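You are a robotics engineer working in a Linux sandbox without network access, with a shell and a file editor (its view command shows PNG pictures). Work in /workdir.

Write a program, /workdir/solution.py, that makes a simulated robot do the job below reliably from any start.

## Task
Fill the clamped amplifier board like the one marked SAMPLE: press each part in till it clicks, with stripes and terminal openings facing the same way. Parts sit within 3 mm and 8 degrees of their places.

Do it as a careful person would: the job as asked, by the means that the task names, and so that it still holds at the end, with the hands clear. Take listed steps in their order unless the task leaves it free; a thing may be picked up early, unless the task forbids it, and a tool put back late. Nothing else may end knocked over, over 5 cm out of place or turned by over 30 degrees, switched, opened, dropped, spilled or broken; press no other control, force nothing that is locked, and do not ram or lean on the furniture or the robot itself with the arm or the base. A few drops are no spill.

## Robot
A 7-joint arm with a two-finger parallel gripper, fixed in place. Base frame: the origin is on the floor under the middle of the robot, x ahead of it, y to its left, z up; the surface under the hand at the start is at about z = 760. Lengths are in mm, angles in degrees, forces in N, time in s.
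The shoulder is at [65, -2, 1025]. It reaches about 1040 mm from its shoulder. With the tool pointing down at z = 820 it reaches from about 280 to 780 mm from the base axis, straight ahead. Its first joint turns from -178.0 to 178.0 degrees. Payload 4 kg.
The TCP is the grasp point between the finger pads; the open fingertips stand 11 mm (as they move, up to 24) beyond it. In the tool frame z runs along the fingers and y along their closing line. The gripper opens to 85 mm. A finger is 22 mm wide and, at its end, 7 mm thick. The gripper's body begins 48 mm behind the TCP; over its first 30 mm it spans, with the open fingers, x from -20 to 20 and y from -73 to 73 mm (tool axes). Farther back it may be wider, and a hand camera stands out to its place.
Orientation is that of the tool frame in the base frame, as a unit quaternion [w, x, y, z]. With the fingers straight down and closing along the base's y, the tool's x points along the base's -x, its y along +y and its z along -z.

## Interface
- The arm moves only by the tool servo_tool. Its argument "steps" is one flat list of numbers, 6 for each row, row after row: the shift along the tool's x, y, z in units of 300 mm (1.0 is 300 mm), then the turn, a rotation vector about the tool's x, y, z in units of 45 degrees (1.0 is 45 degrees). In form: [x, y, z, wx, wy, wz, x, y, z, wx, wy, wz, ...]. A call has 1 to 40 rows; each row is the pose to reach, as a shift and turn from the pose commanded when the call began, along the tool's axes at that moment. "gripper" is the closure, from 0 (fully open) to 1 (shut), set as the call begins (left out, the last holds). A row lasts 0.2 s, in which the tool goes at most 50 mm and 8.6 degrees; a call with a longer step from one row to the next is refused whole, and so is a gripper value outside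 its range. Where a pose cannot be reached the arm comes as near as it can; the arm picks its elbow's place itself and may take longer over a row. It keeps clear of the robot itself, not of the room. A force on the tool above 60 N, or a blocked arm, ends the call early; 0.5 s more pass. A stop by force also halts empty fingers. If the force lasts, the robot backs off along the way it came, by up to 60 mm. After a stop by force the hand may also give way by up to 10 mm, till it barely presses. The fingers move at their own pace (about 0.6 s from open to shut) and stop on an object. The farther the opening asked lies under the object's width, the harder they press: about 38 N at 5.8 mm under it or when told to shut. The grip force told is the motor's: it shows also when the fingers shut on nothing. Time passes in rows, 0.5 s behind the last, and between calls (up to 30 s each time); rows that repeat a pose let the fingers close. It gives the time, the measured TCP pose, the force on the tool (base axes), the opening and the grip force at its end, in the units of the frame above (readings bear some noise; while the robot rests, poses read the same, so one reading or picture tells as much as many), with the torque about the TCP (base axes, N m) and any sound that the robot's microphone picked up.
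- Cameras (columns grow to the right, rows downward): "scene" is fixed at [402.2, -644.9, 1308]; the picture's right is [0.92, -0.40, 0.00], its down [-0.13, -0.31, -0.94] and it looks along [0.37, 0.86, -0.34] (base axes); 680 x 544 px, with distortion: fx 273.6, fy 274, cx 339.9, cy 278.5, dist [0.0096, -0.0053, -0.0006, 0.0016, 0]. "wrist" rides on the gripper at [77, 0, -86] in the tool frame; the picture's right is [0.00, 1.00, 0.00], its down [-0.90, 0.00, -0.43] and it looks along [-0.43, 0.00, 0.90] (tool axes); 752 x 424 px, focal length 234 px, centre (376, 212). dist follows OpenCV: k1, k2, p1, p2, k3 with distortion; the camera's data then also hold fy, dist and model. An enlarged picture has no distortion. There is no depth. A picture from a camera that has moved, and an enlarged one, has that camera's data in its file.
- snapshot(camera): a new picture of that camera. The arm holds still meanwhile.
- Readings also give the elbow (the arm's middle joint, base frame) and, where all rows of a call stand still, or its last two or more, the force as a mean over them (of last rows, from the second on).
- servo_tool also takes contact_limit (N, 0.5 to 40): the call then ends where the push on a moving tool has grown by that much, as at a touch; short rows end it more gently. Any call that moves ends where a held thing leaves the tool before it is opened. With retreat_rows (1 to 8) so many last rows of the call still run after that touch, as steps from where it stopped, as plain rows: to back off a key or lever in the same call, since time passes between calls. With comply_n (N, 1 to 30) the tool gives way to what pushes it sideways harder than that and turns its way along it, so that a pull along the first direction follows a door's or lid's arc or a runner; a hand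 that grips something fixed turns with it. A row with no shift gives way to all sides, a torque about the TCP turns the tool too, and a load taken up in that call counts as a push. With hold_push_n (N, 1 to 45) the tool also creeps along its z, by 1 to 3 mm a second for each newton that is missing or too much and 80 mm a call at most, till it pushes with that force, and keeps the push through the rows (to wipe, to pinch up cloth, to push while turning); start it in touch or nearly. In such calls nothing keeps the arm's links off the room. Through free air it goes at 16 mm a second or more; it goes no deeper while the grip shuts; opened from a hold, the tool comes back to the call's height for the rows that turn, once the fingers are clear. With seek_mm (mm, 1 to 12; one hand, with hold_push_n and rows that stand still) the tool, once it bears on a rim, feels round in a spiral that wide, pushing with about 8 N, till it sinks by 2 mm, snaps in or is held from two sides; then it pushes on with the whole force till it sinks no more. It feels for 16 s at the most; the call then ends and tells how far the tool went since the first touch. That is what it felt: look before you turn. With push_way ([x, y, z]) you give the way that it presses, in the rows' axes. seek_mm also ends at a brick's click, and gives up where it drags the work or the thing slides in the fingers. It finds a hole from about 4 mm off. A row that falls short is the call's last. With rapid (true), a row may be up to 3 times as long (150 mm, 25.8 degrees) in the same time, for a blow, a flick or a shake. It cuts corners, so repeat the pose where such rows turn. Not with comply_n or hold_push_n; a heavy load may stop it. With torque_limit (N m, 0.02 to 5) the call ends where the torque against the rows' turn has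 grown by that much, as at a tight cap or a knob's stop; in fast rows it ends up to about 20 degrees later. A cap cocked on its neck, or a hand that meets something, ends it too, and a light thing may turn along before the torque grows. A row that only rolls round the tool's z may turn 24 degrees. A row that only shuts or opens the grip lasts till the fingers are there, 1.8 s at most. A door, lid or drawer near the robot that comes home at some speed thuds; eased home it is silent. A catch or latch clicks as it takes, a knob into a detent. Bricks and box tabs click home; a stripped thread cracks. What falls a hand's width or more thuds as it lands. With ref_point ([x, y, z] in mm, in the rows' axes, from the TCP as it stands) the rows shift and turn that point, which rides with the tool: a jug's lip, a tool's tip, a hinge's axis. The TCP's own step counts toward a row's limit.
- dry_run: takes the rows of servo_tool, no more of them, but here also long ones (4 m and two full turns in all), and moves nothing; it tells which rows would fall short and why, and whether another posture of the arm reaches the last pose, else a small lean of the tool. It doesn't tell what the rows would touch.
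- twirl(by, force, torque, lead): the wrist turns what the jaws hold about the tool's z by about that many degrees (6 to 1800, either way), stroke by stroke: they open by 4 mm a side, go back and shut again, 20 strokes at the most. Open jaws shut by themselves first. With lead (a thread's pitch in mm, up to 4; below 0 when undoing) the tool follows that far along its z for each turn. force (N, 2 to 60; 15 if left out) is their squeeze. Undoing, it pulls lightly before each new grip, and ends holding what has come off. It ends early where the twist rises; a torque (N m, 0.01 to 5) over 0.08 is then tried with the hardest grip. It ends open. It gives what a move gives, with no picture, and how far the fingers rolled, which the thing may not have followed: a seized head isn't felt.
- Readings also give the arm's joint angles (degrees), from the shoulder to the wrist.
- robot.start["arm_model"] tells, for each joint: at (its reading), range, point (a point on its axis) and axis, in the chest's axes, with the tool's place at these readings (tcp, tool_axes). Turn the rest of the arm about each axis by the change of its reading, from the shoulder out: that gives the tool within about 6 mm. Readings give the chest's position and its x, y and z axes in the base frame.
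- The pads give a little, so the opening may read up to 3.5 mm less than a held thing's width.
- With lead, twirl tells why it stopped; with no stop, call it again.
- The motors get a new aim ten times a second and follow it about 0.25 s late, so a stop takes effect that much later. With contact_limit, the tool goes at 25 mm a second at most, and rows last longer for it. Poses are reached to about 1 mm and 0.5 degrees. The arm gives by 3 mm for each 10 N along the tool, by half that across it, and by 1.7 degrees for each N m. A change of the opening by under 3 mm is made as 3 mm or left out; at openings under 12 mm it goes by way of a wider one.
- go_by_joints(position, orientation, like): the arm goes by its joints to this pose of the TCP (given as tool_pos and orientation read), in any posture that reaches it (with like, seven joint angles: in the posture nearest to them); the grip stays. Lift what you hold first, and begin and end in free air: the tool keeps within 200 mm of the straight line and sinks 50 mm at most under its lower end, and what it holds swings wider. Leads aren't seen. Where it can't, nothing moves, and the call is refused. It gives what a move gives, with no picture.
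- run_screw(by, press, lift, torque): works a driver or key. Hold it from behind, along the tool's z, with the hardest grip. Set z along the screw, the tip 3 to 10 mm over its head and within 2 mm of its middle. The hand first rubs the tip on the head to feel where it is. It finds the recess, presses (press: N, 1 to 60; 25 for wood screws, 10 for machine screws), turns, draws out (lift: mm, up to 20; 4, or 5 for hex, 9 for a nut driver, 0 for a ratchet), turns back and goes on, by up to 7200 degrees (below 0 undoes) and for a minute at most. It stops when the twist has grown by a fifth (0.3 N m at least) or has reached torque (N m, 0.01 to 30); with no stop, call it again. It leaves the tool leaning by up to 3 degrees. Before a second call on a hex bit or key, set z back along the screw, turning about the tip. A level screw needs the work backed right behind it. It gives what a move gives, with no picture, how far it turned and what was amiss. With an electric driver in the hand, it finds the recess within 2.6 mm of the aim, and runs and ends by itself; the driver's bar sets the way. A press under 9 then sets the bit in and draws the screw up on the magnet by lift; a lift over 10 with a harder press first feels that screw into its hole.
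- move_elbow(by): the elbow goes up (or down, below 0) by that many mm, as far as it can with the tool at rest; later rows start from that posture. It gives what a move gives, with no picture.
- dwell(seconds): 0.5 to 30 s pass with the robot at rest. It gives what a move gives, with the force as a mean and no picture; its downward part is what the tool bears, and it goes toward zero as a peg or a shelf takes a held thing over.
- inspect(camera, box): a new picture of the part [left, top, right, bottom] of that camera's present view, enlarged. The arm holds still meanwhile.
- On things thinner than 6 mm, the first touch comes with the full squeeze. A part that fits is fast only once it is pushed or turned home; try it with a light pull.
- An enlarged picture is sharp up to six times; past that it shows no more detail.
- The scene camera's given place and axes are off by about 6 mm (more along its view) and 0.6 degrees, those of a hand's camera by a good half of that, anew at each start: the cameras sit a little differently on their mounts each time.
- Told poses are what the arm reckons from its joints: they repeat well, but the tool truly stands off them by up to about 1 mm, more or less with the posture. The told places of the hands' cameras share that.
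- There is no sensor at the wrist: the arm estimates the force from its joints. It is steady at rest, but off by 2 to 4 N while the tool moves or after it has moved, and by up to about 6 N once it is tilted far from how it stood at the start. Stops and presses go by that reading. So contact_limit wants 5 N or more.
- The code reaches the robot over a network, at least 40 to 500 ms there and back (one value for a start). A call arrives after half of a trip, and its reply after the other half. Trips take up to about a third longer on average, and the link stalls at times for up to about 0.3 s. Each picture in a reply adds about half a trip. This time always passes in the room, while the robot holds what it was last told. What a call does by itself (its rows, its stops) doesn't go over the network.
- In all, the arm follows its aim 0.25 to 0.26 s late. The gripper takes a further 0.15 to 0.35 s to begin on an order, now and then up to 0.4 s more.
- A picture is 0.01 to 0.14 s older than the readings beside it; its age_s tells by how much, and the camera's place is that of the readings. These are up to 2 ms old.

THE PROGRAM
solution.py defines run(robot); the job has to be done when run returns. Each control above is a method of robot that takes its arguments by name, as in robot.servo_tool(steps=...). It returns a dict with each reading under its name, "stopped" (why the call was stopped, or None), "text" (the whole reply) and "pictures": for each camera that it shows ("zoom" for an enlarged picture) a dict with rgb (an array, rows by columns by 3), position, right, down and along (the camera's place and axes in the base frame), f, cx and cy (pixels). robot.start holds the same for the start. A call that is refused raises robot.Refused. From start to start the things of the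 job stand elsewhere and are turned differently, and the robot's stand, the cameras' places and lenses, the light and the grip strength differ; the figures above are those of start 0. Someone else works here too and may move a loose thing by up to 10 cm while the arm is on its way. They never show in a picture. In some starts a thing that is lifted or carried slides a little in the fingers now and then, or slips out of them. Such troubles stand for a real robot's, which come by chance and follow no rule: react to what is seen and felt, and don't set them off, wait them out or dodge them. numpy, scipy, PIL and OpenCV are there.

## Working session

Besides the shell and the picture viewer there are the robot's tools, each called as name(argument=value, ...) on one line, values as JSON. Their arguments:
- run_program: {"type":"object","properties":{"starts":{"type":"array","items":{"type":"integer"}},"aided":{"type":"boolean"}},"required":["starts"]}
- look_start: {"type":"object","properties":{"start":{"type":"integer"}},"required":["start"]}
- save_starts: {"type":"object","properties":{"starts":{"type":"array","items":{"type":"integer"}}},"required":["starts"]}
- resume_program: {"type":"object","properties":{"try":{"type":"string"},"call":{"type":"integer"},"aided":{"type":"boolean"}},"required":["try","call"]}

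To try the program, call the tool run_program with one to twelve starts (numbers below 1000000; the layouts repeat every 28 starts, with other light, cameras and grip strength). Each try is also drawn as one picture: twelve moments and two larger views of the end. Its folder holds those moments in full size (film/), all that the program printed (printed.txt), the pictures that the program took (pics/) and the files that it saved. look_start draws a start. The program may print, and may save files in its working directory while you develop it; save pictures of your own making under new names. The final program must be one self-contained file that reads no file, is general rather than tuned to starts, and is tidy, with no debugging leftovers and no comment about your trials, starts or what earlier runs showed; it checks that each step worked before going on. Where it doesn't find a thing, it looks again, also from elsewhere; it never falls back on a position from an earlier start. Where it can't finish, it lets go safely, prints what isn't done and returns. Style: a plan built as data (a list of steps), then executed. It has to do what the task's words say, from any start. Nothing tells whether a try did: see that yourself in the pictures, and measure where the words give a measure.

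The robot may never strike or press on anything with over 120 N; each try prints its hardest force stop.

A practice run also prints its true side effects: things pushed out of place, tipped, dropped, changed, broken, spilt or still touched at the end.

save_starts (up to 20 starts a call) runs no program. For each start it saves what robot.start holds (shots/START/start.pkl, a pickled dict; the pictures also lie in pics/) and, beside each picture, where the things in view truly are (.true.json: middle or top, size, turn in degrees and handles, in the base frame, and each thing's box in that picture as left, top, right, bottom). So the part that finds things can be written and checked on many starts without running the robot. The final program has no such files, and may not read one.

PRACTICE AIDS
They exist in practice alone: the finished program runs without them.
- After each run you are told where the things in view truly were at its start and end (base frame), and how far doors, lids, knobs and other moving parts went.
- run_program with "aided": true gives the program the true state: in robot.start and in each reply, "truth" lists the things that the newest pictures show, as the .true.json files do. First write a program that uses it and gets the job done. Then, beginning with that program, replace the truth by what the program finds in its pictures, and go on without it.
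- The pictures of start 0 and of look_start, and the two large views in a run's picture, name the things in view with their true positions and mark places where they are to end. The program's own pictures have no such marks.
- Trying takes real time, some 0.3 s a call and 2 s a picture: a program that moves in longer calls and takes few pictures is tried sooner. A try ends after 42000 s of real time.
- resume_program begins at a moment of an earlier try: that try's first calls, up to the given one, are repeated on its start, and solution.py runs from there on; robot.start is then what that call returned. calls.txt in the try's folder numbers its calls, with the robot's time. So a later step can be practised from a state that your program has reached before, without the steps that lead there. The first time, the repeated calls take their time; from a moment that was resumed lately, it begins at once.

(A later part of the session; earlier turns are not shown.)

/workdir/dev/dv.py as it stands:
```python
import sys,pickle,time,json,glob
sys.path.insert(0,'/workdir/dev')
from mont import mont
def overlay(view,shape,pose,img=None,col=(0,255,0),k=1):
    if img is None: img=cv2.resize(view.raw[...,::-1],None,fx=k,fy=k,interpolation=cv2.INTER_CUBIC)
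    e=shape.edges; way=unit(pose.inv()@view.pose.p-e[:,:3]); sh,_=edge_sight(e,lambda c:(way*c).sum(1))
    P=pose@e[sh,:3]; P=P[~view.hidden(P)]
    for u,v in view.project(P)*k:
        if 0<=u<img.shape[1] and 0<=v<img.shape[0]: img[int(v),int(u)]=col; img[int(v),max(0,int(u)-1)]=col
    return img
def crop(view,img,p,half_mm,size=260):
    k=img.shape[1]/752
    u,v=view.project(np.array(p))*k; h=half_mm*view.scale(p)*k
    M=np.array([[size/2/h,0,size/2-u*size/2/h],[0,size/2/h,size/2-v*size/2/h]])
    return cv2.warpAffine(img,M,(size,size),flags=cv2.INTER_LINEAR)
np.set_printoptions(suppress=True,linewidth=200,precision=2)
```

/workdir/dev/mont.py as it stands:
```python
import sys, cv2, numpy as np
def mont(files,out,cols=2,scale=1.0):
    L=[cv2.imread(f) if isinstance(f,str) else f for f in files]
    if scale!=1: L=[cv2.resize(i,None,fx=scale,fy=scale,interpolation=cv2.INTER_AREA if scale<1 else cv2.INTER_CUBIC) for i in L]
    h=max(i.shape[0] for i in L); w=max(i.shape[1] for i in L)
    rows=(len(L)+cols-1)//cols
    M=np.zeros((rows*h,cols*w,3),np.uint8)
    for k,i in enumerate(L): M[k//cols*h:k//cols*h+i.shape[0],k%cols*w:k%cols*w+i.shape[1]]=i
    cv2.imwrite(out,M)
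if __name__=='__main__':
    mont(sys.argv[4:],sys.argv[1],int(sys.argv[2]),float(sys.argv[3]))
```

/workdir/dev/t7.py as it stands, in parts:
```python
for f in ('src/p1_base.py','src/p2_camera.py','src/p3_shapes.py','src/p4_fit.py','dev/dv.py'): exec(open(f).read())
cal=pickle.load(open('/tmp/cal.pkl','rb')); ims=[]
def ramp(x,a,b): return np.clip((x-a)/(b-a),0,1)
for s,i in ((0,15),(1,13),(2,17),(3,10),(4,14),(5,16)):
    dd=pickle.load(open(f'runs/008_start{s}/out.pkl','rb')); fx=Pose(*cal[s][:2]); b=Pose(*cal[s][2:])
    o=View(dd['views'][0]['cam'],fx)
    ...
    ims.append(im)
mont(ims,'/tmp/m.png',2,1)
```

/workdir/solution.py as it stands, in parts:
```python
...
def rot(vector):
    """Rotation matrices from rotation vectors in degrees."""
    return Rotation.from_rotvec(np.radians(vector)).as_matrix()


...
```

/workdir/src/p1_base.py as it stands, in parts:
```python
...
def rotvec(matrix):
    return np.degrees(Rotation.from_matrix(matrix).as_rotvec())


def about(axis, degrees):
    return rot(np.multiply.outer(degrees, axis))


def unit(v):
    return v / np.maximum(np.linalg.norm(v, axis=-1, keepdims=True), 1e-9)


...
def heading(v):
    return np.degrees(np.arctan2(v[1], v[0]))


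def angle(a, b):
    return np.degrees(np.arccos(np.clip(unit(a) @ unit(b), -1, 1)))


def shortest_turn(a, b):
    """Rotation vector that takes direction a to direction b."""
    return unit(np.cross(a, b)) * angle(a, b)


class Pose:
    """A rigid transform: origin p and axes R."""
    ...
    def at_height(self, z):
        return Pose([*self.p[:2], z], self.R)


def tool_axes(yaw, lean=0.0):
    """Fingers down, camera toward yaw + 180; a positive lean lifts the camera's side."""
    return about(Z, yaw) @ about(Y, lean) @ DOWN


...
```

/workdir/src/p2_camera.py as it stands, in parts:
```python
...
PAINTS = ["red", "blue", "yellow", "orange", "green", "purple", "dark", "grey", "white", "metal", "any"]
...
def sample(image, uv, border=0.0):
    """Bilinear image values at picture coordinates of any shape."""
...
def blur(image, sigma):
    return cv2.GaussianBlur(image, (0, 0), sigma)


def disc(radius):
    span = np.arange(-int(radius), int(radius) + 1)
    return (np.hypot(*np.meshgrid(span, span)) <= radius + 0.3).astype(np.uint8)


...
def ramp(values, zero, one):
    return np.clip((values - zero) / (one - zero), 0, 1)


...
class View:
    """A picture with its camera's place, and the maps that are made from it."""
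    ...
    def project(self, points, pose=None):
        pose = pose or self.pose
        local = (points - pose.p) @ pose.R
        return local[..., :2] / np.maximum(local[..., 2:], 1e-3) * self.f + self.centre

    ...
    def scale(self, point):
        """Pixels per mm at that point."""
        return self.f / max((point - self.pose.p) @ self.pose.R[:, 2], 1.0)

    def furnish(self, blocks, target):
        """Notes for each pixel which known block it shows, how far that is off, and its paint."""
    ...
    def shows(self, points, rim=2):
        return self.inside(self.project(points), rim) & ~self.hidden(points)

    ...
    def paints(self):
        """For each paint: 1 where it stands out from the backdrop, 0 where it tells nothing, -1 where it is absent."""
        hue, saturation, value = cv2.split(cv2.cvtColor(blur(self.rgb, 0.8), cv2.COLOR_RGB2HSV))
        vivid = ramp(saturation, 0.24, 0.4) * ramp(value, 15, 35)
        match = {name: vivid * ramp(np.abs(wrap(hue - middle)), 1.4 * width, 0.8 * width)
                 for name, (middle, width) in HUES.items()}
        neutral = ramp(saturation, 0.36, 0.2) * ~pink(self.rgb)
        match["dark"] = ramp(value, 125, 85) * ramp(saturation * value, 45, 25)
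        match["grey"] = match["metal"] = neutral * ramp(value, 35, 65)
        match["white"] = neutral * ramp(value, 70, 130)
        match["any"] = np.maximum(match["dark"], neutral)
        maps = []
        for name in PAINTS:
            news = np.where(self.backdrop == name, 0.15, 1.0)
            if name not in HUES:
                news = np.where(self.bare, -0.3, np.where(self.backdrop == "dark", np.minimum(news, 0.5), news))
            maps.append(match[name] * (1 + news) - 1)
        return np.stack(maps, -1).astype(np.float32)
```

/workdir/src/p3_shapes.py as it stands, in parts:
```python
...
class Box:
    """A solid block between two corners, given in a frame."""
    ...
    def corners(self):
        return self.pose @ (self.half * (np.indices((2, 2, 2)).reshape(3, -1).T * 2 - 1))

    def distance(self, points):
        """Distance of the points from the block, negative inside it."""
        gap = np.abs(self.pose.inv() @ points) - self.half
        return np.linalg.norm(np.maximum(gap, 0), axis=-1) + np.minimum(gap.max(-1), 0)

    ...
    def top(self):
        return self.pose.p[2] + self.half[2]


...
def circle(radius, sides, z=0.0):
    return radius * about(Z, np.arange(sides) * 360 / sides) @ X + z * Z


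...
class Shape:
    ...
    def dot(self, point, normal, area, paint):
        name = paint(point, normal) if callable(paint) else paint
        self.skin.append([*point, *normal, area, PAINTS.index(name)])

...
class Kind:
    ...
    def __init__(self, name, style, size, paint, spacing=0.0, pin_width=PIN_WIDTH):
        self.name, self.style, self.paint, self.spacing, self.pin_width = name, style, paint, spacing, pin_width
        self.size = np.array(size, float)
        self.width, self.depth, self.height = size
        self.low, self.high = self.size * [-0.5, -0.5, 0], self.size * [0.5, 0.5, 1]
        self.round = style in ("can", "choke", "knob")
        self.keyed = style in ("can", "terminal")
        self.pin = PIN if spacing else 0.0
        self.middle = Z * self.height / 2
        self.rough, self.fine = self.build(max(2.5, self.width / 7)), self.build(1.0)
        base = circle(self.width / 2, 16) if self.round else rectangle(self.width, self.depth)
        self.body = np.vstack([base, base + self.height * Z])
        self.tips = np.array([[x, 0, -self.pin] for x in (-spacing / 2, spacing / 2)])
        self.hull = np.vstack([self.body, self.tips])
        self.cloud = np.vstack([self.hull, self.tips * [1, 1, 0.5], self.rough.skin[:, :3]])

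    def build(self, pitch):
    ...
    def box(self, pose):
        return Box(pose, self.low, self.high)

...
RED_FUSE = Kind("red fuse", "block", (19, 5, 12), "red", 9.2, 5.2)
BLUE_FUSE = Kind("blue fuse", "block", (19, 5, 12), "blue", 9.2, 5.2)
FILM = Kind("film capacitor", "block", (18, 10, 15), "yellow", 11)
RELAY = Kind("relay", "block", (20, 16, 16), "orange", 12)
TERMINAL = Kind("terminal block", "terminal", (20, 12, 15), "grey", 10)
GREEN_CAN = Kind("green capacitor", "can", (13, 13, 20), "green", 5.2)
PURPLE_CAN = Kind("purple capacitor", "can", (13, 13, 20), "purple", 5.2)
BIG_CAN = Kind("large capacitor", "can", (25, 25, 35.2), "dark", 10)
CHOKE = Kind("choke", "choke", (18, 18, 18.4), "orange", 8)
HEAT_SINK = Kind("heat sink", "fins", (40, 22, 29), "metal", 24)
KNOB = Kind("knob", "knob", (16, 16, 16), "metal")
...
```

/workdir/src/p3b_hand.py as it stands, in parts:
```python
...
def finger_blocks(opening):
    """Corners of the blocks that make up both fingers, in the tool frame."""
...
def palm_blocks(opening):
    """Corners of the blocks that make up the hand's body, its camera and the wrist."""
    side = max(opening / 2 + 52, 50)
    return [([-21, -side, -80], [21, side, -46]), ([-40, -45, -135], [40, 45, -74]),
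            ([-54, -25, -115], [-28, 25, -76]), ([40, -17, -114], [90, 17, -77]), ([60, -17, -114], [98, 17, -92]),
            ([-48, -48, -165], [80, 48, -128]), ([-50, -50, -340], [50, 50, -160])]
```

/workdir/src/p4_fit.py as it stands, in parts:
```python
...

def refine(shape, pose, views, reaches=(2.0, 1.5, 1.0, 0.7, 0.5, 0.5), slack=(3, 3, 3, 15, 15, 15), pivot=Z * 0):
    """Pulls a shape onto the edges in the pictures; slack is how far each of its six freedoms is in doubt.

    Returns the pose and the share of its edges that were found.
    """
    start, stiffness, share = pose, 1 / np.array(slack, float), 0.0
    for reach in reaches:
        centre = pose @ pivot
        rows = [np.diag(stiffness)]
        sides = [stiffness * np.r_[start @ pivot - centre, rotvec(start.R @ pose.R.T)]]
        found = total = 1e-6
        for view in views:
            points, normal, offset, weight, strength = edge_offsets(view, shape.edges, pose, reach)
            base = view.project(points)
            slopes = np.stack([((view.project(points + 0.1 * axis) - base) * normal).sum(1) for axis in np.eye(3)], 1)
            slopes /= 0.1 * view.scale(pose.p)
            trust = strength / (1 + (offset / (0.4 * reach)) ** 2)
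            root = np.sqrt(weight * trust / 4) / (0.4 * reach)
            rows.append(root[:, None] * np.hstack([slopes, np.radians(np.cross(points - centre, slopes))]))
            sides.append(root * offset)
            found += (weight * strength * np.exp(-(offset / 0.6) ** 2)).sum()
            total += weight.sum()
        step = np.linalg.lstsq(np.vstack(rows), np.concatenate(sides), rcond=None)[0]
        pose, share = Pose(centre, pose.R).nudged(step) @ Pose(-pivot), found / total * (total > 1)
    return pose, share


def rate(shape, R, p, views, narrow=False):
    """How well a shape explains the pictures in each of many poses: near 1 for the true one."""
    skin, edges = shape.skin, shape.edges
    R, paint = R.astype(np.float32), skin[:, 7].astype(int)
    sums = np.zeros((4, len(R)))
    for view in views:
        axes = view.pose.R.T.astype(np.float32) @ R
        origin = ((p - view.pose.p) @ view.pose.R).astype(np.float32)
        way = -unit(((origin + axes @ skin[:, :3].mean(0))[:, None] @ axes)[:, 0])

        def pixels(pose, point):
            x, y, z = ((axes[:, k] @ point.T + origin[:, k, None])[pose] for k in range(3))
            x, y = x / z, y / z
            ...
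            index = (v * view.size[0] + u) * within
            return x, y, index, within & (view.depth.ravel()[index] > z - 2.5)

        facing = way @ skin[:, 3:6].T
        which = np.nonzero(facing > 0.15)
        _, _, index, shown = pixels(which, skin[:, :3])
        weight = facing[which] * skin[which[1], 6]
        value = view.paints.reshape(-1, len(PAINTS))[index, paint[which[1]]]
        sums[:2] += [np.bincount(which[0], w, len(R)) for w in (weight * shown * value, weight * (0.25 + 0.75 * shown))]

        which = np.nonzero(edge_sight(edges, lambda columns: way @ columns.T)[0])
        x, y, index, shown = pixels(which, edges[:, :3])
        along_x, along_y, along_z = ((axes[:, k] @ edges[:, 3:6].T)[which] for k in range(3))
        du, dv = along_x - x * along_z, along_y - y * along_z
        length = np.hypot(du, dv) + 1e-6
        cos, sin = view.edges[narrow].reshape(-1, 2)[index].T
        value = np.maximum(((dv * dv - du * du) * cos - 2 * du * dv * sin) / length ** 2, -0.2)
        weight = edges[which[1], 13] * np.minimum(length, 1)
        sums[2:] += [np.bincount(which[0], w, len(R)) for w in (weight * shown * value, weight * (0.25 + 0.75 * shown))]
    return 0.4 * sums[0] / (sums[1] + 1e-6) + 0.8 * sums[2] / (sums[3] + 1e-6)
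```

```bash
cd /workdir; cat > src/p5_bench.py <<'E'


# ---------------------------------------------------------------- the bench and the parts on it

BOARD_LEVEL, FOAM_LEVEL, PLATE_LEVEL = 21.6, 14.0, 5.0
FOAM_SIZE = (236.0, 173.0)


class Relief:
    """Heights of things on a 1 mm grid that lies along the board's axes."""

    CORNER, SIZE = np.array([-480, -400]), np.array([1240, 860])

    def __init__(self, frame, heights):
        self.frame, self.heights = frame, np.full(self.SIZE[::-1], heights, np.float32)

    def copy(self):
        return Relief(self.frame, self.heights)

    def cells(self, points):
        flat = (points[..., :2] - self.frame.p[:2]) @ self.frame.R[:2, :2] - self.CORNER
        return np.clip(np.round(flat).astype(int), 0, self.SIZE - 1)

    def at(self, points):
        cells = self.cells(points)
        return self.heights[cells[..., 1], cells[..., 0]]

    def add_block(self, block):
        cover = np.zeros(self.heights.shape, np.uint8)
        cv2.fillConvexPoly(cover, cv2.convexHull(self.cells(block.corners()).astype(np.int32)), 1)
        np.maximum(self.heights, block.top(), out=self.heights, where=cover > 0)

    def add_points(self, points):
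        cells = self.cells(points)
        np.maximum.at(self.heights, (cells[:, 1], cells[:, 0]), points[:, 2])

    def grown(self, radius):
        """With all things wider by that many mm, or narrower."""
        return Relief(self.frame, (cv2.dilate if radius > 0 else cv2.erode)(self.heights, disc(abs(radius))))


class Part:
    """A part as last seen."""

    def __init__(self, kind, pose, score=1.0):
        self.kind, self.pose, self.score = kind, pose, score

    @property
    def centre(self):
        return self.pose @ self.kind.middle

    def overlaps(self, other):
        mine, theirs = self.kind.box(self.pose), other.kind.box(other.pose)
        return min(mine.distance(other.centre), theirs.distance(self.centre)) < 1.5


class Bench:
    """What is known of the furniture round the board."""

    def __init__(self, board, foam, edge):
        self.board, self.table = board, board.p[2] - BOARD_LEVEL
        self.base = board.at_height(self.table)
        self.foam = foam.at_height(self.table + FOAM_LEVEL)
        self.edge = edge
        half = np.array(FOAM_SIZE) / 2
        self.blocks = [Box(self.base, [-700, edge, -30], [900, 600, 0], "table"),
                       Box(self.foam, [*-half, -FOAM_LEVEL], [*half, 0], "foam"),
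                       Box(self.base, [-118, -95, 0], [118, 73, PLATE_LEVEL], "dark"),
                       Box(self.base, [-113, -50, 0], [113, 50, BOARD_LEVEL - 0.3], "dark"),
                       Box(self.base, [-100, -65, 0], [100, 65, BOARD_LEVEL - 0.3], "dark"),
                       Box(board, [-105, -70, -1.6], [105, 70, 0], "red")]
        self.relief = Relief(board, self.table)
        for block in self.blocks[1:]:
            self.relief.add_block(block)
        self.support = self.relief.grown(-2)
        self.pots = [Box(board @ Pose([x, y, 0]), [-r, -r, 0], [r, r, top], "metal")
                     for x, y in ((56, -40), (88, -40)) for r, top in ((7, 9), (3, 20.5))]

    def drop(self, kind, R, centres):
        """Origins of a part that is let down onto the furniture with these axes over these points."""
        hull = (kind.cloud - kind.middle) @ np.swapaxes(R, 1, 2) + centres[:, None]
        gaps = self.support.at(hull) - hull[..., 2]
        sunk = (R[:, 2, 2] > 0.9) & (self.support.at(centres) > self.table + 10)
        gaps[:, kind.cloud[:, 2] < 0] -= 99 * sunk[:, None]
        return centres + gaps.max(1)[:, None] * Z - R @ kind.middle

    def spots(self, kind, views, low, high):
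        """Places between two corners of the board's frame where the part's main paint shows, best first."""
        points = self.base @ np.stack([*np.meshgrid(*map(np.arange, low, high, (2, 2))), ], -1).dot(np.eye(2, 3))
        points[..., 2] = self.support.at(points) + kind.depth * 0.65
        votes = count = 0
        for view in views:
            shown = view.shows(points)
            paint = blur(view.paints[..., PAINTS.index(kind.paint)].clip(0, 1), 0.25 * kind.depth * view.zoom)
            votes, count = votes + shown * sample(paint, view.project(points)), count + shown
        votes = votes / (count + 0.5)
        peaks = (votes == ndimage.maximum_filter(votes, int(kind.depth / 2) | 3)) & (votes > 0.08)
        return points[peaks][np.argsort(-votes[peaks])][:30]

    def guesses(self, kind, spot, views):
        """Scores, axes and origins of the likeliest ways in which the part may rest near a spot."""
        rests = kind.rests()
        if self.support.at(spot) < self.table + 10 and kind.pin:
            rests = rests[rests[:, 2, 2] < 0.9]
        R = (about(Z, np.arange(0, 360, 20))[:, None] @ rests).reshape(-1, 3, 3)
        shifts = np.vstack([circle(0.2 * kind.width, 4), np.zeros(3)])
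        R, centres = R.repeat(len(shifts), 0), np.tile(spot + shifts, (len(R), 1))
        p = self.drop(kind, R, centres)
        scores = rate(kind.rough, R, p, views)
        chosen = []
        for index in np.argsort(-scores)[:150]:
            if all(np.trace(R[index].T @ R[other]) < 2.2 for other in chosen) and len(chosen) < 6:
                chosen.append(index)
        return scores[chosen], R[chosen], p[chosen]

    def climb(self, kind, R, p, views, count=60):
        """Improves several poses at once by random steps; returns the best part."""
        rng = np.random.default_rng(0)
        for size in (1.0, 0.8, 0.6, 0.45, 0.3, 0.2):
            noise = rng.normal(size=(len(R), count, 6)) * size
            noise[:, :count // 2, 2:4] = noise[:, 0] = 0
            leaning = rot((noise[..., 2:5] * [16, 16, 12]).reshape(-1, 3))
            rolled = about(Z, noise[..., 5].ravel() * 25 * kind.round)
            axes = leaning @ R.repeat(count, 0) @ rolled
            centres = (p + R @ kind.middle).repeat(count, 0) + noise[..., :2].reshape(-1, 2) @ np.eye(2, 3) * 3
            origins = self.drop(kind, axes, centres)
            scores = rate(kind.rough, axes, origins, views, size < 0.5).reshape(len(R), count)
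            best = scores.argmax(1) + count * np.arange(len(R))
            best = best[np.argsort(-scores.max(1))][:6 if size > 0.7 else 3]
            R, p = axes[best], origins[best]
        return self.polish(kind, [Pose(*pair) for pair in zip(p, R)], views)

    def polish(self, kind, poses, views):
        """Fits the poses and their look-alikes to the edges; returns the best as a part."""
        def best(options):
            scores = rate(kind.fine, np.array([q.R for q in options]), np.array([q.p for q in options]), views, True)
            return options[scores.argmax()], scores.max()

        def fit(pose):
            return refine(kind.fine, pose, views, (1.5, 1.0, 0.7, 0.5), pivot=kind.middle)[0]
        pose, _ = best(poses + [fit(pose) for pose in poses])
        twin, _ = best([pose @ twin for twin in kind.twins])
        pose, score = best([pose, twin, fit(twin)])
        return Part(kind, pose, score)

    def find(self, wanted, views, low, high, known=()):
        """Looks for the wanted kinds of parts between two corners of the board's frame."""
        found = []
        for kind in (kind for kind in KINDS if kind in wanted):
            leads = []
            for spot in self.spots(kind, views, low, high):
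                if all(part.kind.box(part.pose).distance(spot) > 1 for part in [*known, *found] if part.score > SURE):
                    near = sorted((view for view in views if view.shows(spot, 15)), key=lambda view: -view.scale(spot))[:5]
                    if len(near) > 1:
                        leads.append((near, *self.guesses(kind, spot, near)))
            leads.sort(key=lambda lead: -lead[1][0])
            mine = []
            for near, scores, R, p in leads[:wanted.count(kind) + 5]:
                lead = Part(kind, Pose(p[0], R[0]))
                sure = [part for part in mine if part.score > SURE]
                if len(sure) >= wanted.count(kind) and scores[0] < 0.85 * leads[wanted.count(kind) - 1][1][0]:
                    break
                if not any(lead.overlaps(part) for part in sure):
                    part = self.climb(kind, R, p, near)
                    if not any(part.overlaps(other) and other.score > part.score for other in mine):
                        mine = [other for other in mine if not part.overlaps(other)] + [part]
            found += mine
        parts, left = [], list(wanted)
        for part in sorted(found, key=lambda part: -part.score):
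            if part.score > LIKELY and part.kind in left and not any(map(part.overlaps, [*known, *parts])):
                parts.append(part)
                left.remove(part.kind)
        self.spare = [p for p in found if p not in parts]
        return parts


SURE, LIKELY = 0.6, 0.3
E
python - <<'E'
p='/workdir/src/p3_shapes.py'; s=open(p).read()
s=s.replace('''        self.cloud = np.vstack([self.hull, self.tips * [1, 1, 0.5], self.rough.skin[:, :3]])
''','''        self.cloud = np.vstack([self.hull, self.tips * [1, 1, 0.5]] + [base + t * self.height * Z for t in (0.25, 0.5, 0.75)])
        rolls = np.arange(0, 360, 10 if self.round and spacing else 90 if style == "block" else 180)
        turns = np.concatenate([about(Z, rolls), about(X, 180) @ about(Z, rolls)])
        if abs(self.depth - self.height) < 4 and not self.round:
            turns = np.concatenate([turns, about(X, 90) @ turns])
        self.twins = [Pose(self.middle, turn) @ Pose(-self.middle) for turn in turns]
''').replace('10 if self.round and spacing else 90 if style == "block" else 180','10 if self.round and spacing else 180')
open(p,'w').write(s)
E
cat > dev/ld.py <<'E'
import glob as _g
for f in sorted(_g.glob('/workdir/src/p[1-5]*.py'))+['/workdir/dev/dv.py']: exec(compile(open(f).read(),f,'exec'))
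NAMES={'red plug fuse':RED_FUSE,'blue plug fuse':BLUE_FUSE,'yellow film capacitor':FILM,'grey terminal block':TERMINAL,'orange relay':RELAY,'copper choke':CHOKE,'slim green capacitor':GREEN_CAN,'slim purple capacitor':PURPLE_CAN,'heat sink':HEAT_SINK,'large black capacitor':BIG_CAN,'ribbed silver knob':KNOB}
def truth_of(s):
    seen={}
    for f in glob.glob(f'/workdir/shots/{s%28}/pics/*.true.json'):
        for t in json.load(open(f))['things']: seen[tuple(t['centre'])]=t
    return list(seen.values())
WANT=[RED_FUSE,BLUE_FUSE,HEAT_SINK]+[FILM,RELAY,GREEN_CAN,PURPLE_CAN,CHOKE,BIG_CAN,TERMINAL,KNOB]*2
def report(parts,T):
    out=[]
    for p in sorted(parts,key=lambda p:KINDS.index(p.kind)):
        c=p.pose@(Z*(p.kind.height-p.kind.pin)/2); tl=angle(p.pose.R[:,2],Z)
        m=[t for t in T if NAMES.get(t['name']) is p.kind and np.linalg.norm(t['centre']-c)<15]
        e='(no truth)' if not m else 'd=%.1f dt=%.0f'%(np.linalg.norm(m[0]['centre']-c),tl-m[0]['tilt'])
        out.append(f'{p.kind.name[:7]} {p.score:.2f} t{tl:.0f} {e}')
    return out
def gallery(parts,V,size=170,n=1):
    ims=[]
    for p in sorted(parts,key=lambda p:KINDS.index(p.kind)):
        for v in sorted([v for v in V if v.shows(p.centre,25)],key=lambda v:-v.scale(p.centre))[:n]:
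            k=3; im=overlay(v,p.kind.fine,p.pose,cv2.resize(np.clip(v.rgb[...,::-1],0,255).astype('u1'),None,fx=k,fy=k,interpolation=cv2.INTER_CUBIC),k=k)
            im=crop(v,im,p.centre,max(p.kind.size)*.6+8,size); cv2.putText(im,f'{p.kind.name[:8]} {p.score:.2f}',(2,12),0,.42,(0,255,255),1); ims.append(im)
    return ims
E
cat > dev/t8.py <<'E'
exec(open('/workdir/dev/ld.py').read())
cal=pickle.load(open('/tmp/cal.pkl','rb')); ims=[]
for s in map(int,sys.argv[1:]):
    dd=pickle.load(open(f'runs/008_start{s}/out.pkl','rb')); fx=Pose(*cal[s][:2]); b=Pose(*cal[s][2:])
    o=View(dd['views'][0]['cam'],fx)
    P=b@np.array([[x,y,-21.6] for x in range(100,480,6) for y in (-140,-130,-120,-110,90,100,110)]); c=np.median(sample(o.rgb,o.project(P)),0)
    bench=Bench(b,b@Pose([270,-12,0]),-155); t=time.time(); V=[]
    for d in dd['views'][9:18]:
        v=View(d['cam'],fx,180/c); v.furnish(bench.blocks+bench.pots+[Box(v.tool,l,h,'hand') for l,h in finger_blocks(85)+palm_blocks(85)[:1]],b@[270,0,-15]); v.paints,v.edges; V.append(v)
    t1=time.time()-t
    parts=bench.find(WANT,V,(-120,-170),(520,200))
    print(s,len(parts),'t',round(t1,1),round(time.time()-t,1),' | '.join(report(parts,truth_of(s)))); print('   spare',[(p.kind.name[:7],round(p.score,2)) for p in bench.spare if p.score>.3])
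    g=gallery(parts,V,150); ims+=g+[g[0]*0]*(20-len(g))
mont(ims,'/tmp/m.png',10,1)
E
python dev/t8.py 0 1
```

```text
0 19 t 1.7 8.0 red fus 0.75 t90 d=1.5 dt=-0 | blue fu 0.70 t90 d=2.2 dt=-0 | film ca 0.84 t82 d=1.0 dt=-8 | film ca 0.76 t93 d=4.4 dt=3 | relay 0.92 t1 d=5.0 dt=-89 | relay 0.88 t1 d=4.0 dt=-89 | green c 0.79 t93 d=1.0 dt=3 | green c 0.66 t90 d=0.2 dt=-0 | purple  0.81 t88 d=1.3 dt=-2 | purple  0.76 t89 d=2.0 dt=-1 | choke 0.88 t90 d=0.9 dt=-0 | choke 0.85 t90 d=4.9 dt=-0 | large c 0.82 t90 (no truth) | large c 0.75 t89 d=1.1 dt=-1 | heat si 0.90 t90 d=1.2 dt=-0 | termina 0.84 t91 d=1.5 dt=1 | termina 0.80 t176 (no truth) | knob 0.87 t1 (no truth) | knob 0.77 t91 (no truth)
   spare [('green c', np.float64(0.61)), ('large c', np.float64(0.38)), ('termina', np.float64(0.58)), ('knob', np.float64(0.55))]
1 18 t 1.3 8.3 red fus 0.63 t77 d=4.9 dt=-13 | blue fu 0.75 t91 d=0.6 dt=1 | film ca 0.85 t93 d=0.7 dt=3 | film ca 0.77 t94 d=1.3 dt=4 | relay 0.90 t1 d=4.3 dt=-89 | relay 0.86 t1 d=3.9 dt=-89 | green c 0.64 t93 d=1.2 dt=3 | green c 0.63 t91 d=0.9 dt=1 | purple  0.68 t85 d=0.7 dt=-5 | purple  0.67 t90 d=1.3 dt=0 | choke 0.79 t89 d=1.4 dt=-1 | choke 0.71 t89 d=0.9 dt=-1 | large c 0.77 t91 (no truth) | large c 0.65 t99 d=1.4 dt=1 | heat si 0.75 t86 d=1.6 dt=-4 | termina 0.75 t171 (no truth) | knob 0.63 t1 (no truth) | knob 0.62 t1 (no truth)
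   spare [('red fus', np.float64(0.32)), ('green c', np.float64(0.5)), ('large c', np.float64(0.32)), ('termina', np.float64(0.6)), ('knob', np.float64(0.48)), ('knob', np.float64(0.56))]
```

View /tmp/m.png

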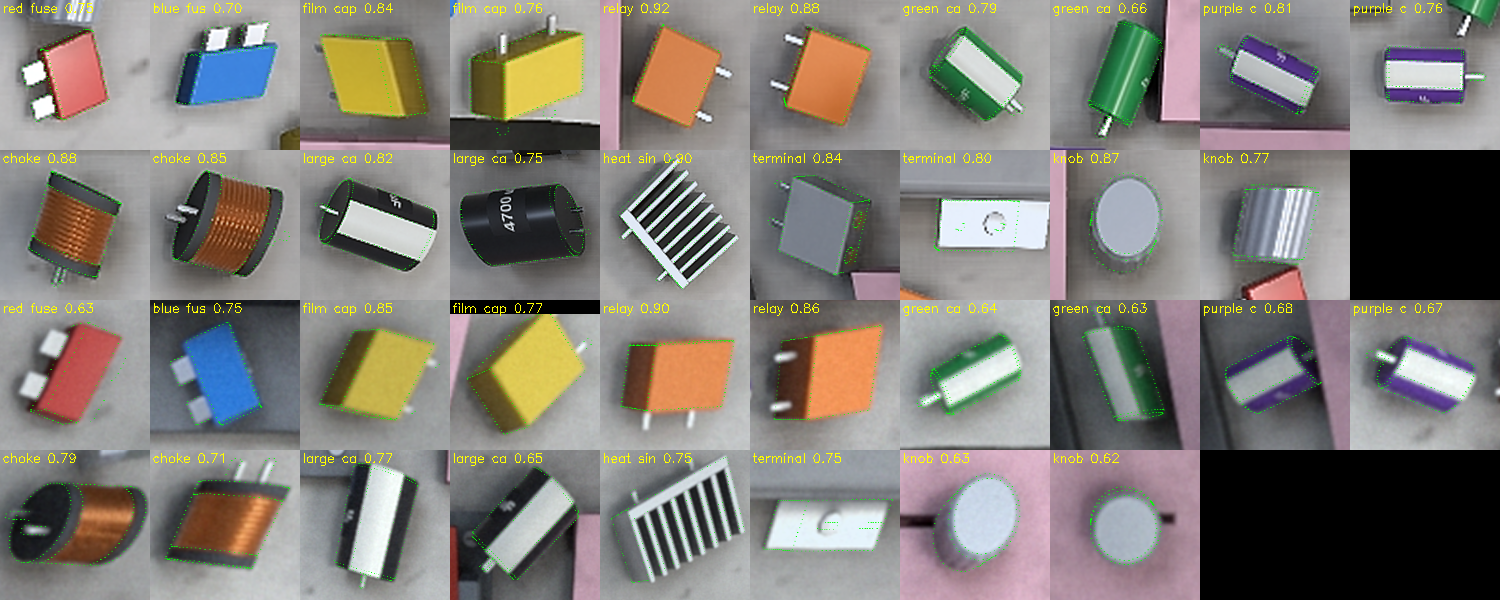

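```bash
cd /workdir; python - <<'E'
p='/workdir/src/p4_fit.py'; s=open(p).read()
s=s.replace('''def refine(shape, pose, views, reaches=(2.0, 1.5, 1.0, 0.7, 0.5, 0.5), slack=(3, 3, 3, 15, 15, 15), pivot=Z * 0):
    """Pulls a shape onto the edges in the pictures; slack is how far each of its six freedoms is in doubt.

    Returns the pose and the share of its edges that were found.
    """
    start, stiffness, share = pose, 1 / np.array(slack, float), 0.0
    for reach in reaches:
        centre = pose @ pivot
        rows = [np.diag(stiffness)]
        sides = [stiffness * np.r_[start @ pivot - centre, rotvec(start.R @ pose.R.T)]]
''','''def refine(shape, pose, views, slack=(3, 3, 3, 15, 15, 15), axes=np.eye(3), pivot=Z * 0, reaches=(1.5, 1, 0.7, 0.5, 0.5)):
    """Pulls a shape onto the edges in the pictures; slack is the doubt in its shifts and turns along the axes.

    Returns the pose and the share of its edges that were found.
    """
    start, stiffness, share = pose, np.kron(np.eye(2), axes.T) / np.array(slack, float)[:, None], 0.0
    for reach in reaches:
        centre = pose @ pivot
        rows = [stiffness]
        sides = [stiffness @ np.r_[start @ pivot - centre, rotvec(start.R @ pose.R.T)]]
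''')
s=s.replace('''    """How well a shape explains the pictures in each of many poses: near 1 for the true one."""''','''    """How well a shape explains the pictures in each of many poses.

    Returns the evidence, for comparing these poses, and the match, which is near 1 for a true find.
    """''')
s=s.replace("sums = np.zeros((4, len(R)))","sums = np.zeros((6, len(R)))")
s=s.replace("sums[:2] += [np.bincount(which[0], w, len(R)) for w in (weight * shown * value, weight * (0.25 + 0.75 * shown))]","sums[:3] += [np.bincount(which[0], weight * term, len(R)) for term in (shown * value, shown, 1)]")
s=s.replace("sums[2:] += [np.bincount(which[0], w, len(R)) for w in (weight * shown * value, weight * (0.25 + 0.75 * shown))]","sums[3:] += [np.bincount(which[0], weight * term, len(R)) for term in (shown * value, shown, 1)]")
s=s.replace("    return 0.4 * sums[0] / (sums[1] + 1e-6) + 0.8 * sums[2] / (sums[3] + 1e-6)\n",'''    painted, seen_area, area, lined, seen_length, length = sums + 1e-6
    evidence = (painted * 0.15 + lined - 0.25 * seen_length) / len(views)
    return evidence, 0.4 * painted / (0.75 * seen_area + 0.25 * area) + 0.8 * lined / (0.75 * seen_length + 0.25 * length)
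''')
open(p,'w').write(s)
p='/workdir/src/p2_camera.py'; s=open(p).read()
s=s.replace('''        match["grey"] = match["metal"] = neutral * ramp(value, 35, 65)
''','''        match["metal"] = neutral * ramp(value, 35, 65)
        match["grey"] = match["metal"] * ramp(value, 260, 200)
''')
open(p,'w').write(s)
p='/workdir/src/p5_bench.py'; s=open(p).read()
s=s.replace("        scores = rate(kind.rough, R, p, views)\n","        scores = rate(kind.rough, R, p, views)[0]\n")
s=s.replace("views, size < 0.5).reshape","views, size < 0.5)[0].reshape")
a=s.index("    def polish("); b=s.index("    def find(")
s=s[:a]+'''    def settled(self, kind, pose):
        """The nearest pose in which the part rests flat."""
        up = pose.R[2]
        if kind.round and abs(up[2]) < 0.7:
            down = unit(up * [1, 1, 0])
        else:
            down = np.sign(up) * (np.abs(up) == np.abs(up).max())
        R = rot(shortest_turn(pose.R @ down, Z)) @ pose.R
        return Pose(self.drop(kind, R[None], (pose @ kind.middle)[None])[0], R)

    def polish(self, kind, poses, views):
        """Fits the poses and their look-alikes to the edges; returns the best as a part."""
        def best(options):
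            R, p = np.array([pose.R for pose in options]), np.array([pose.p for pose in options])
            evidence, match = rate(kind.fine, R, p, views, True)
            afloat = np.abs(self.drop(kind, R, p + R @ kind.middle) - p)[:, 2]
            askew = np.array([angle_between(pose, self.settled(kind, pose)) for pose in options])
            doubt = 0.3 * ramp(afloat, 1, 5) + 0.06 * ramp(askew, 0.5, 3)
            index = (evidence - doubt * np.abs(evidence)).argmax()
            return options[index], match[index] - doubt[index]

        def fits(pose):
            flat = self.settled(kind, pose)
            rolling = kind.round and abs(flat.R[2, 2]) < 0.5
            axes = about(Z, heading(flat.R[:, 2]))
            return [refine(kind.fine, pose, views, pivot=kind.middle)[0],
                    refine(kind.fine, flat, views, (3, 3, 0.1, 15 if rolling else 0.01, 0.01, 15), axes, kind.middle)[0]]
        pose, _ = best(poses + [fit for pose in poses for fit in fits(pose)])
        twin, _ = best([pose @ twin for twin in kind.twins])
        pose, score = best([pose, twin, *fits(twin)])
        return Part(kind, pose, score)

'''+s[b:]
open(p,'w').write(s)
p='/workdir/src/p1_base.py'; s=open(p).read()
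s=s.replace('''def tool_axes(''','''def angle_between(a, b):
    """By how many degrees two poses are turned against each other."""
    return np.degrees(np.arccos(np.clip(((a.R * b.R).sum() - 1) / 2, -1, 1)))


def tool_axes(''')
open(p,'w').write(s)
E
python dev/t8.py 0 1 2 3 4 5
```

```text
0 19 t 1.7 13.1 red fus 0.75 t90 d=1.5 dt=-0 | blue fu 0.69 t90 d=2.3 dt=0 | film ca 0.81 t90 d=1.0 dt=-0 | film ca 0.72 t89 d=2.1 dt=-1 | relay 0.87 t91 d=1.7 dt=1 | relay 0.83 t89 d=1.9 dt=-1 | green c 0.78 t90 d=1.3 dt=0 | green c 0.61 t90 d=6.0 dt=-0 | purple  0.78 t88 d=1.3 dt=-2 | purple  0.76 t90 d=2.0 dt=-0 | choke 0.89 t90 d=1.0 dt=-0 | choke 0.82 t90 d=1.9 dt=-0 | large c 0.82 t90 (no truth) | large c 0.74 t90 d=1.0 dt=-0 | heat si 0.78 t90 d=3.0 dt=0 | termina 0.83 t90 d=1.6 dt=0 | termina 0.47 t81 (no truth) | knob 0.80 t1 (no truth) | knob 0.78 t90 (no truth)
   spare [('termina', np.float64(0.5)), ('termina', np.float64(0.44)), ('termina', np.float64(0.46)), ('termina', np.float64(0.39)), ('knob', np.float64(0.74)), ('knob', np.float64(0.54))]
1 19 t 1.4 13.2 red fus 0.70 t90 d=1.0 dt=0 | blue fu 0.73 t90 d=0.5 dt=0 | film ca 0.82 t90 d=1.1 dt=0 | film ca 0.75 t90 d=1.4 dt=0 | relay 0.86 t91 d=0.6 dt=1 | relay 0.81 t89 d=0.4 dt=-1 | green c 0.64 t90 d=1.0 dt=0 | green c 0.62 t89 d=0.9 dt=-1 | purple  0.66 t90 d=1.3 dt=-0 | purple  0.62 t85 d=0.8 dt=-5 | choke 0.77 t89 d=1.3 dt=-1 | choke 0.71 t89 d=1.0 dt=-1 | large c 0.77 t91 (no truth) | large c 0.61 t90 d=1.9 dt=-8 | heat si 0.76 t89 d=1.3 dt=-1 | termina 0.53 t170 (no truth) | termina 0.50 t157 (no truth) | knob 0.62 t93 (no truth) | knob 0.50 t1 (no truth)
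   spare [('termina', np.float64(0.48)), ('termina', np.float64(0.41)), ('termina', np.float64(0.41)), ('termina', np.float64(0.39)), ('termina', np.float64(0.45)), ('knob', np.float64(0.47)), ('knob', np.float64(0.42)), ('knob', np.float64(0.47)), ('knob', np.float64(0.4)), ('knob', np.float64(0.45))]
2 19 t 1.4 11.2 red fus 0.71 t90 d=0.8 dt=0 | blue fu 0.81 t90 d=0.9 dt=0 | film ca 0.78 t89 d=0.7 dt=-1 | film ca 0.76 t90 d=0.3 dt=-0 | relay 0.82 t89 d=0.5 dt=-1 | relay 0.80 t90 d=0.7 dt=-0 | green c 0.72 t90 d=0.5 dt=-0 | green c 0.71 t90 d=0.8 dt=-0 | purple  0.74 t91 d=0.5 dt=1 | purple  0.73 t90 d=0.7 dt=0 | choke 0.78 t115 d=0.4 dt=-1 | choke 0.71 t89 d=1.6 dt=-1 | large c 0.78 t90 d=0.7 dt=0 | large c 0.71 t89 (no truth) | heat si 0.72 t94 d=4.0 dt=4 | termina 0.47 t101 (no truth) | termina 0.45 t91 d=2.6 dt=1 | knob 0.75 t1 (no truth) | knob 0.65 t90 (no truth)
   spare [('large c', np.float64(0.38)), ('termina', np.float64(0.42)), ('termina', np.float64(0.44)), ('termina', np.float64(0.37)), ('termina', np.float64(0.43)), ('termina', np.float64(0.36)), ('knob', np.float64(0.54))]
3 18 t 1.4 13.9 red fus 0.66 t90 d=1.0 dt=0 | blue fu 0.60 t90 d=0.5 dt=0 | film ca 0.81 t90 d=1.2 dt=0 | film ca 0.80 t90 d=0.5 dt=0 | relay 0.90 t8 d=1.2 dt=-1 | relay 0.76 t90 d=0.5 dt=0 | green c 0.62 t90 d=0.6 dt=0 | green c 0.54 t115 d=0.8 dt=-3 | purple  0.75 t0 d=0.8 dt=0 | purple  0.72 t90 d=0.9 dt=0 | choke 0.83 t89 d=1.5 dt=-1 | choke 0.76 t90 d=1.0 dt=-0 | large c 0.58 t90 d=1.0 dt=0 | heat si 0.60 t88 d=4.4 dt=-2 | termina 0.67 t90 d=1.0 dt=-0 | termina 0.60 t91 d=0.9 dt=1 | knob 0.77 t1 (no truth) | knob 0.61 t93 (no truth)
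   spare [('red fus', np.float64(0.31)), ('red fus', np.float64(0.41)), ('large c', np.float64(0.37)), ('heat si', np.float64(0.31)), ('termina', np.float64(0.54)), ('termina', np.float64(0.46)), ('termina', np.float64(0.43)), ('termina', np.float64(0.45)), ('knob', np.float64(0.51))]
4 18 t 1.4 13.5 red fus 0.65 t90 d=0.8 dt=0 | blue fu 0.64 t90 d=0.7 dt=0 | film ca 0.82 t90 d=0.8 dt=0 | film ca 0.76 t90 d=0.7 dt=0 | relay 0.83 t90 d=0.4 dt=0 | relay 0.75 t90 d=1.0 dt=0 | green c 0.70 t90 d=1.2 dt=-0 | green c 0.70 t90 d=0.8 dt=0 | purple  0.73 t90 d=0.9 dt=0 | purple  0.70 t90 d=1.4 dt=0 | choke 0.85 t0 d=1.3 dt=0 | choke 0.84 t91 d=0.5 dt=1 | large c 0.64 t0 d=0.7 dt=0 | heat si 0.92 t90 d=0.9 dt=0 | termina 0.48 t90 (no truth) | termina 0.43 t128 (no truth) | knob 0.81 t1 (no truth) | knob 0.62 t95 (no truth)
   spare [('large c', np.float64(0.35)), ('termina', np.float64(0.48)), ('termina', np.float64(0.43)), ('termina', np.float64(0.41)), ('termina', np.float64(0.39)), ('knob', np.float64(0.51)), ('knob', np.float64(0.39)), ('knob', np.float64(0.49)), ('knob', np.float64(0.48))]
5 19 t 1.4 12.3 red fus 0.72 t90 d=1.4 dt=-0 | blue fu 0.68 t90 d=1.7 dt=-0 | film ca 0.88 t0 d=1.5 dt=0 | film ca 0.82 t90 d=1.8 dt=0 | relay 0.84 t89 d=1.4 dt=-1 | relay 0.81 t90 d=1.9 dt=-0 | green c 0.77 t90 d=2.3 dt=-0 | green c 0.61 t1 d=1.8 dt=1 | purple  0.77 t90 d=2.3 dt=0 | purple  0.76 t89 d=1.9 dt=-1 | choke 0.91 t90 d=1.7 dt=-0 | choke 0.80 t91 d=1.4 dt=1 | large c 0.79 t90 (no truth) | large c 0.69 t89 d=2.4 dt=0 | heat si 0.56 t35 d=6.9 dt=10 | termina 0.80 t90 d=1.9 dt=0 | termina 0.70 t90 d=2.0 dt=-0 | knob 0.91 t0 (no truth) | knob 0.82 t89 (no truth)
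   spare [('large c', np.float64(0.46)), ('heat si', np.float64(0.36)), ('heat si', np.float64(0.34)), ('heat si', np.float64(0.34)), ('heat si', np.float64(0.32)), ('termina', np.float64(0.55)), ('termina', np.float64(0.43)), ('termina', np.float64(0.38))]
```

View /tmp/m.png

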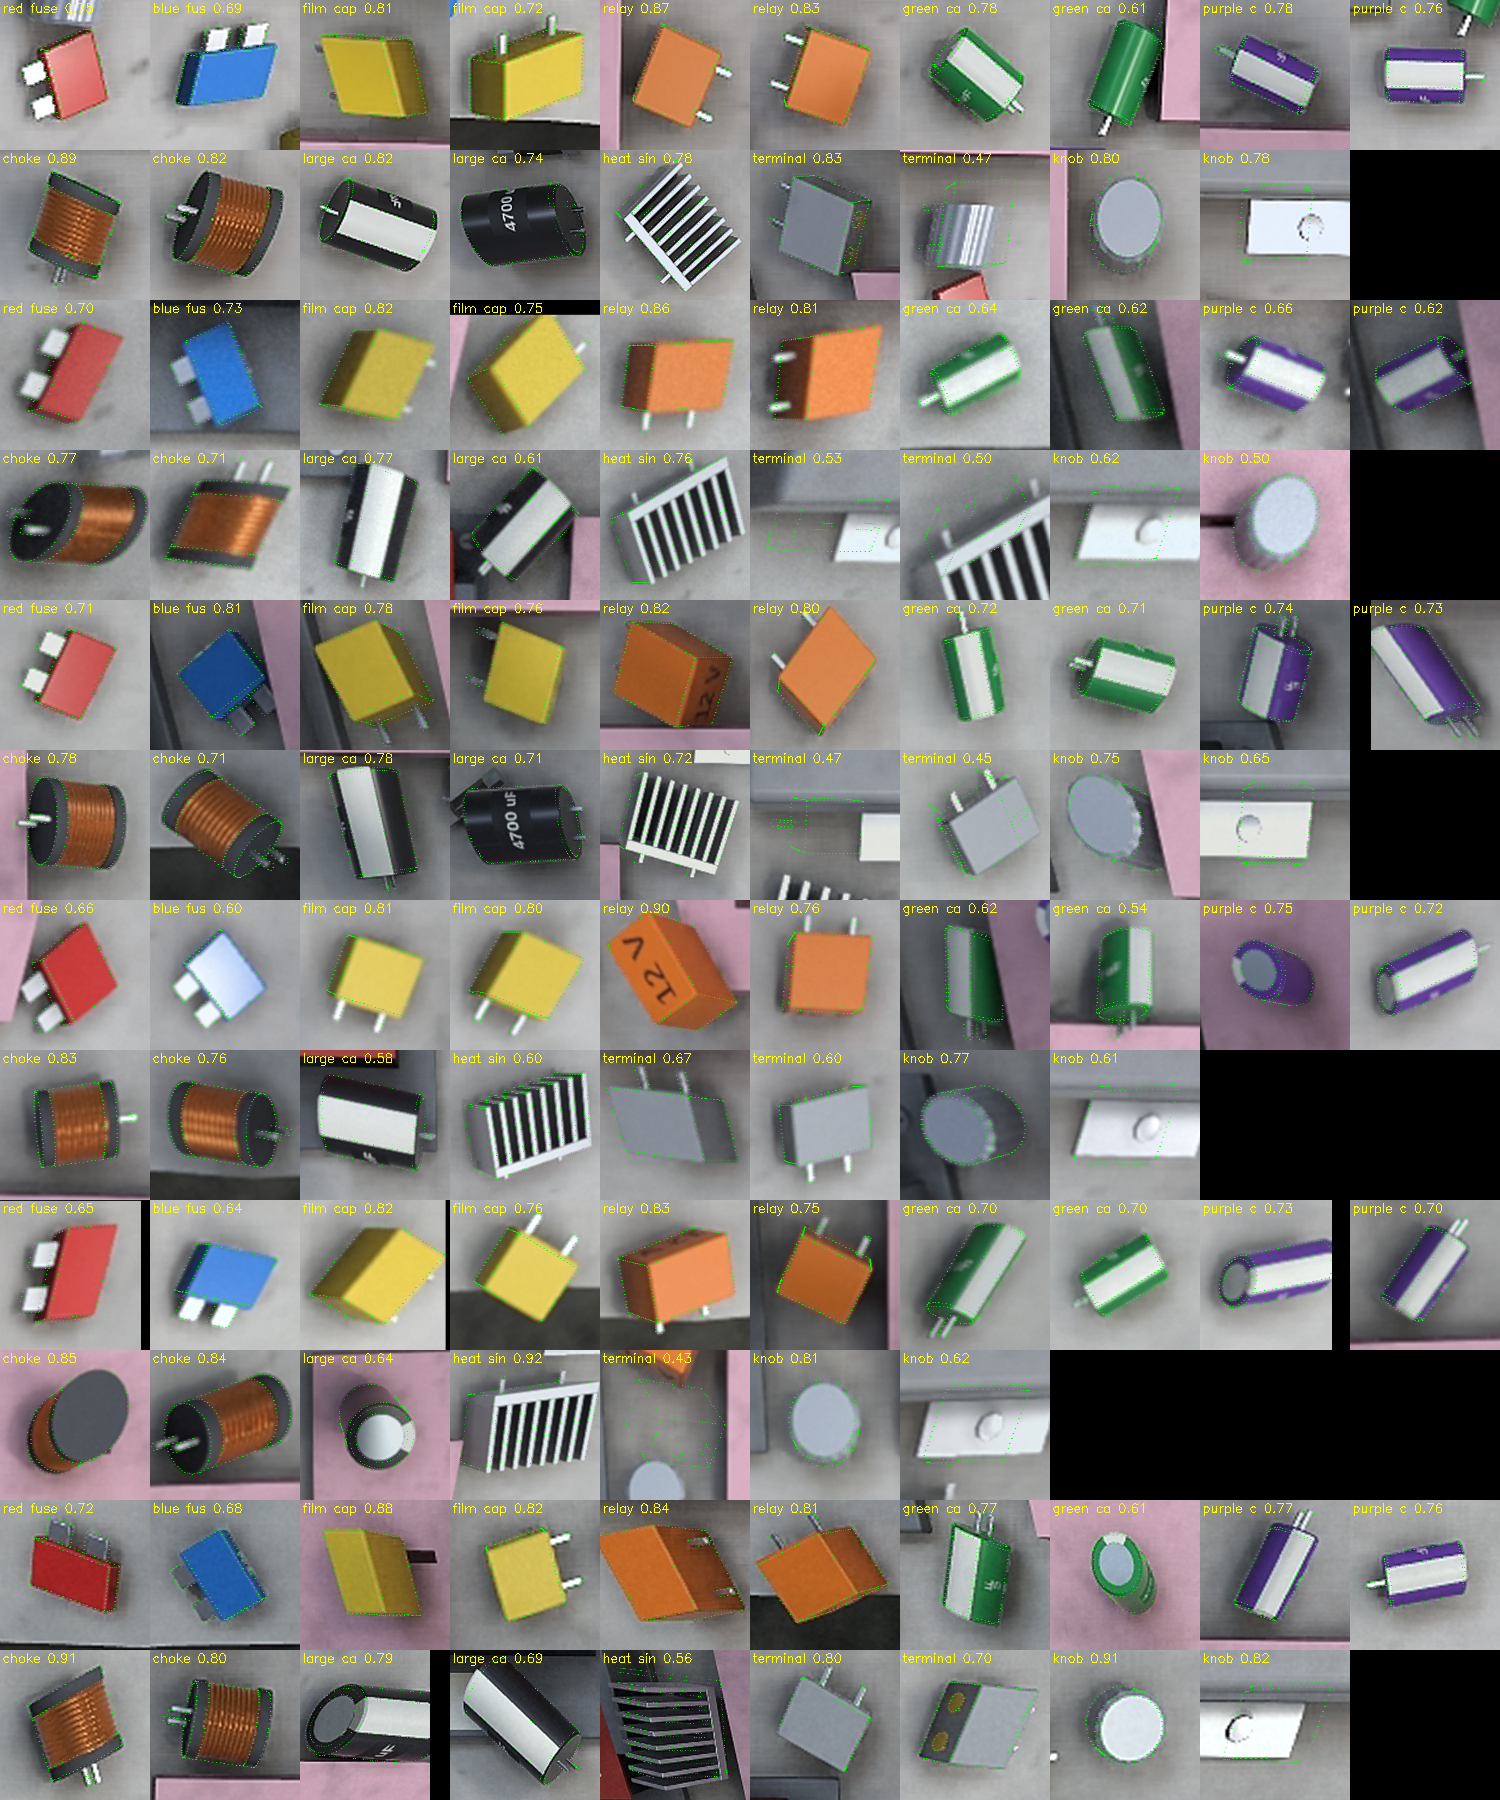

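```bash
cd /workdir; cat > dev/t9.py <<'E'
exec(open('/workdir/dev/ld.py').read())
cal=pickle.load(open('/tmp/cal.pkl','rb')); ims=[]
for s,i in ((0,15),(1,11),(2,17),(3,10),(4,10),(5,16)):
    dd=pickle.load(open(f'runs/008_start{s}/out.pkl','rb')); fx=Pose(*cal[s][:2]); b=Pose(*cal[s][2:])
    o=View(dd['views'][0]['cam'],fx)
    P=b@np.array([[x,y,-21.6] for x in range(100,480,6) for y in (-140,-130,-120,-110,90,100,110)]); c=np.median(sample(o.rgb,o.project(P)),0)
    bench=Bench(b,b@Pose([270,-12,0]),-155)
    v=View(dd['views'][i]['cam'],fx,180/c); v.furnish(bench.blocks,b@[270,0,-15])
    t=blur(np.log(v.rgb+12),1.5*v.zoom); bl=t[...,2]-t[...,0]; m=v.bare&(v.backdrop=='table'); print(np.percentile(bl[m],[5,50,95]).round(3))
    bl-=np.median(bl[m])
    ims+=[np.clip(v.rgb[...,::-1],0,255).astype('u1'),cv2.applyColorMap((ramp(bl,-.1,.15)*255).astype('u1'),cv2.COLORMAP_JET)]
mont(ims,'/tmp/m.png',4,.55)
E
python dev/t9.py
```

```text
[-0.04  0.    0.04]
[-0.02  0.02  0.05]
[0.   0.01 0.08]
[-0.03  0.01  0.07]
[-0.04  0.    0.04]
[-0.01  0.01  0.07]
```

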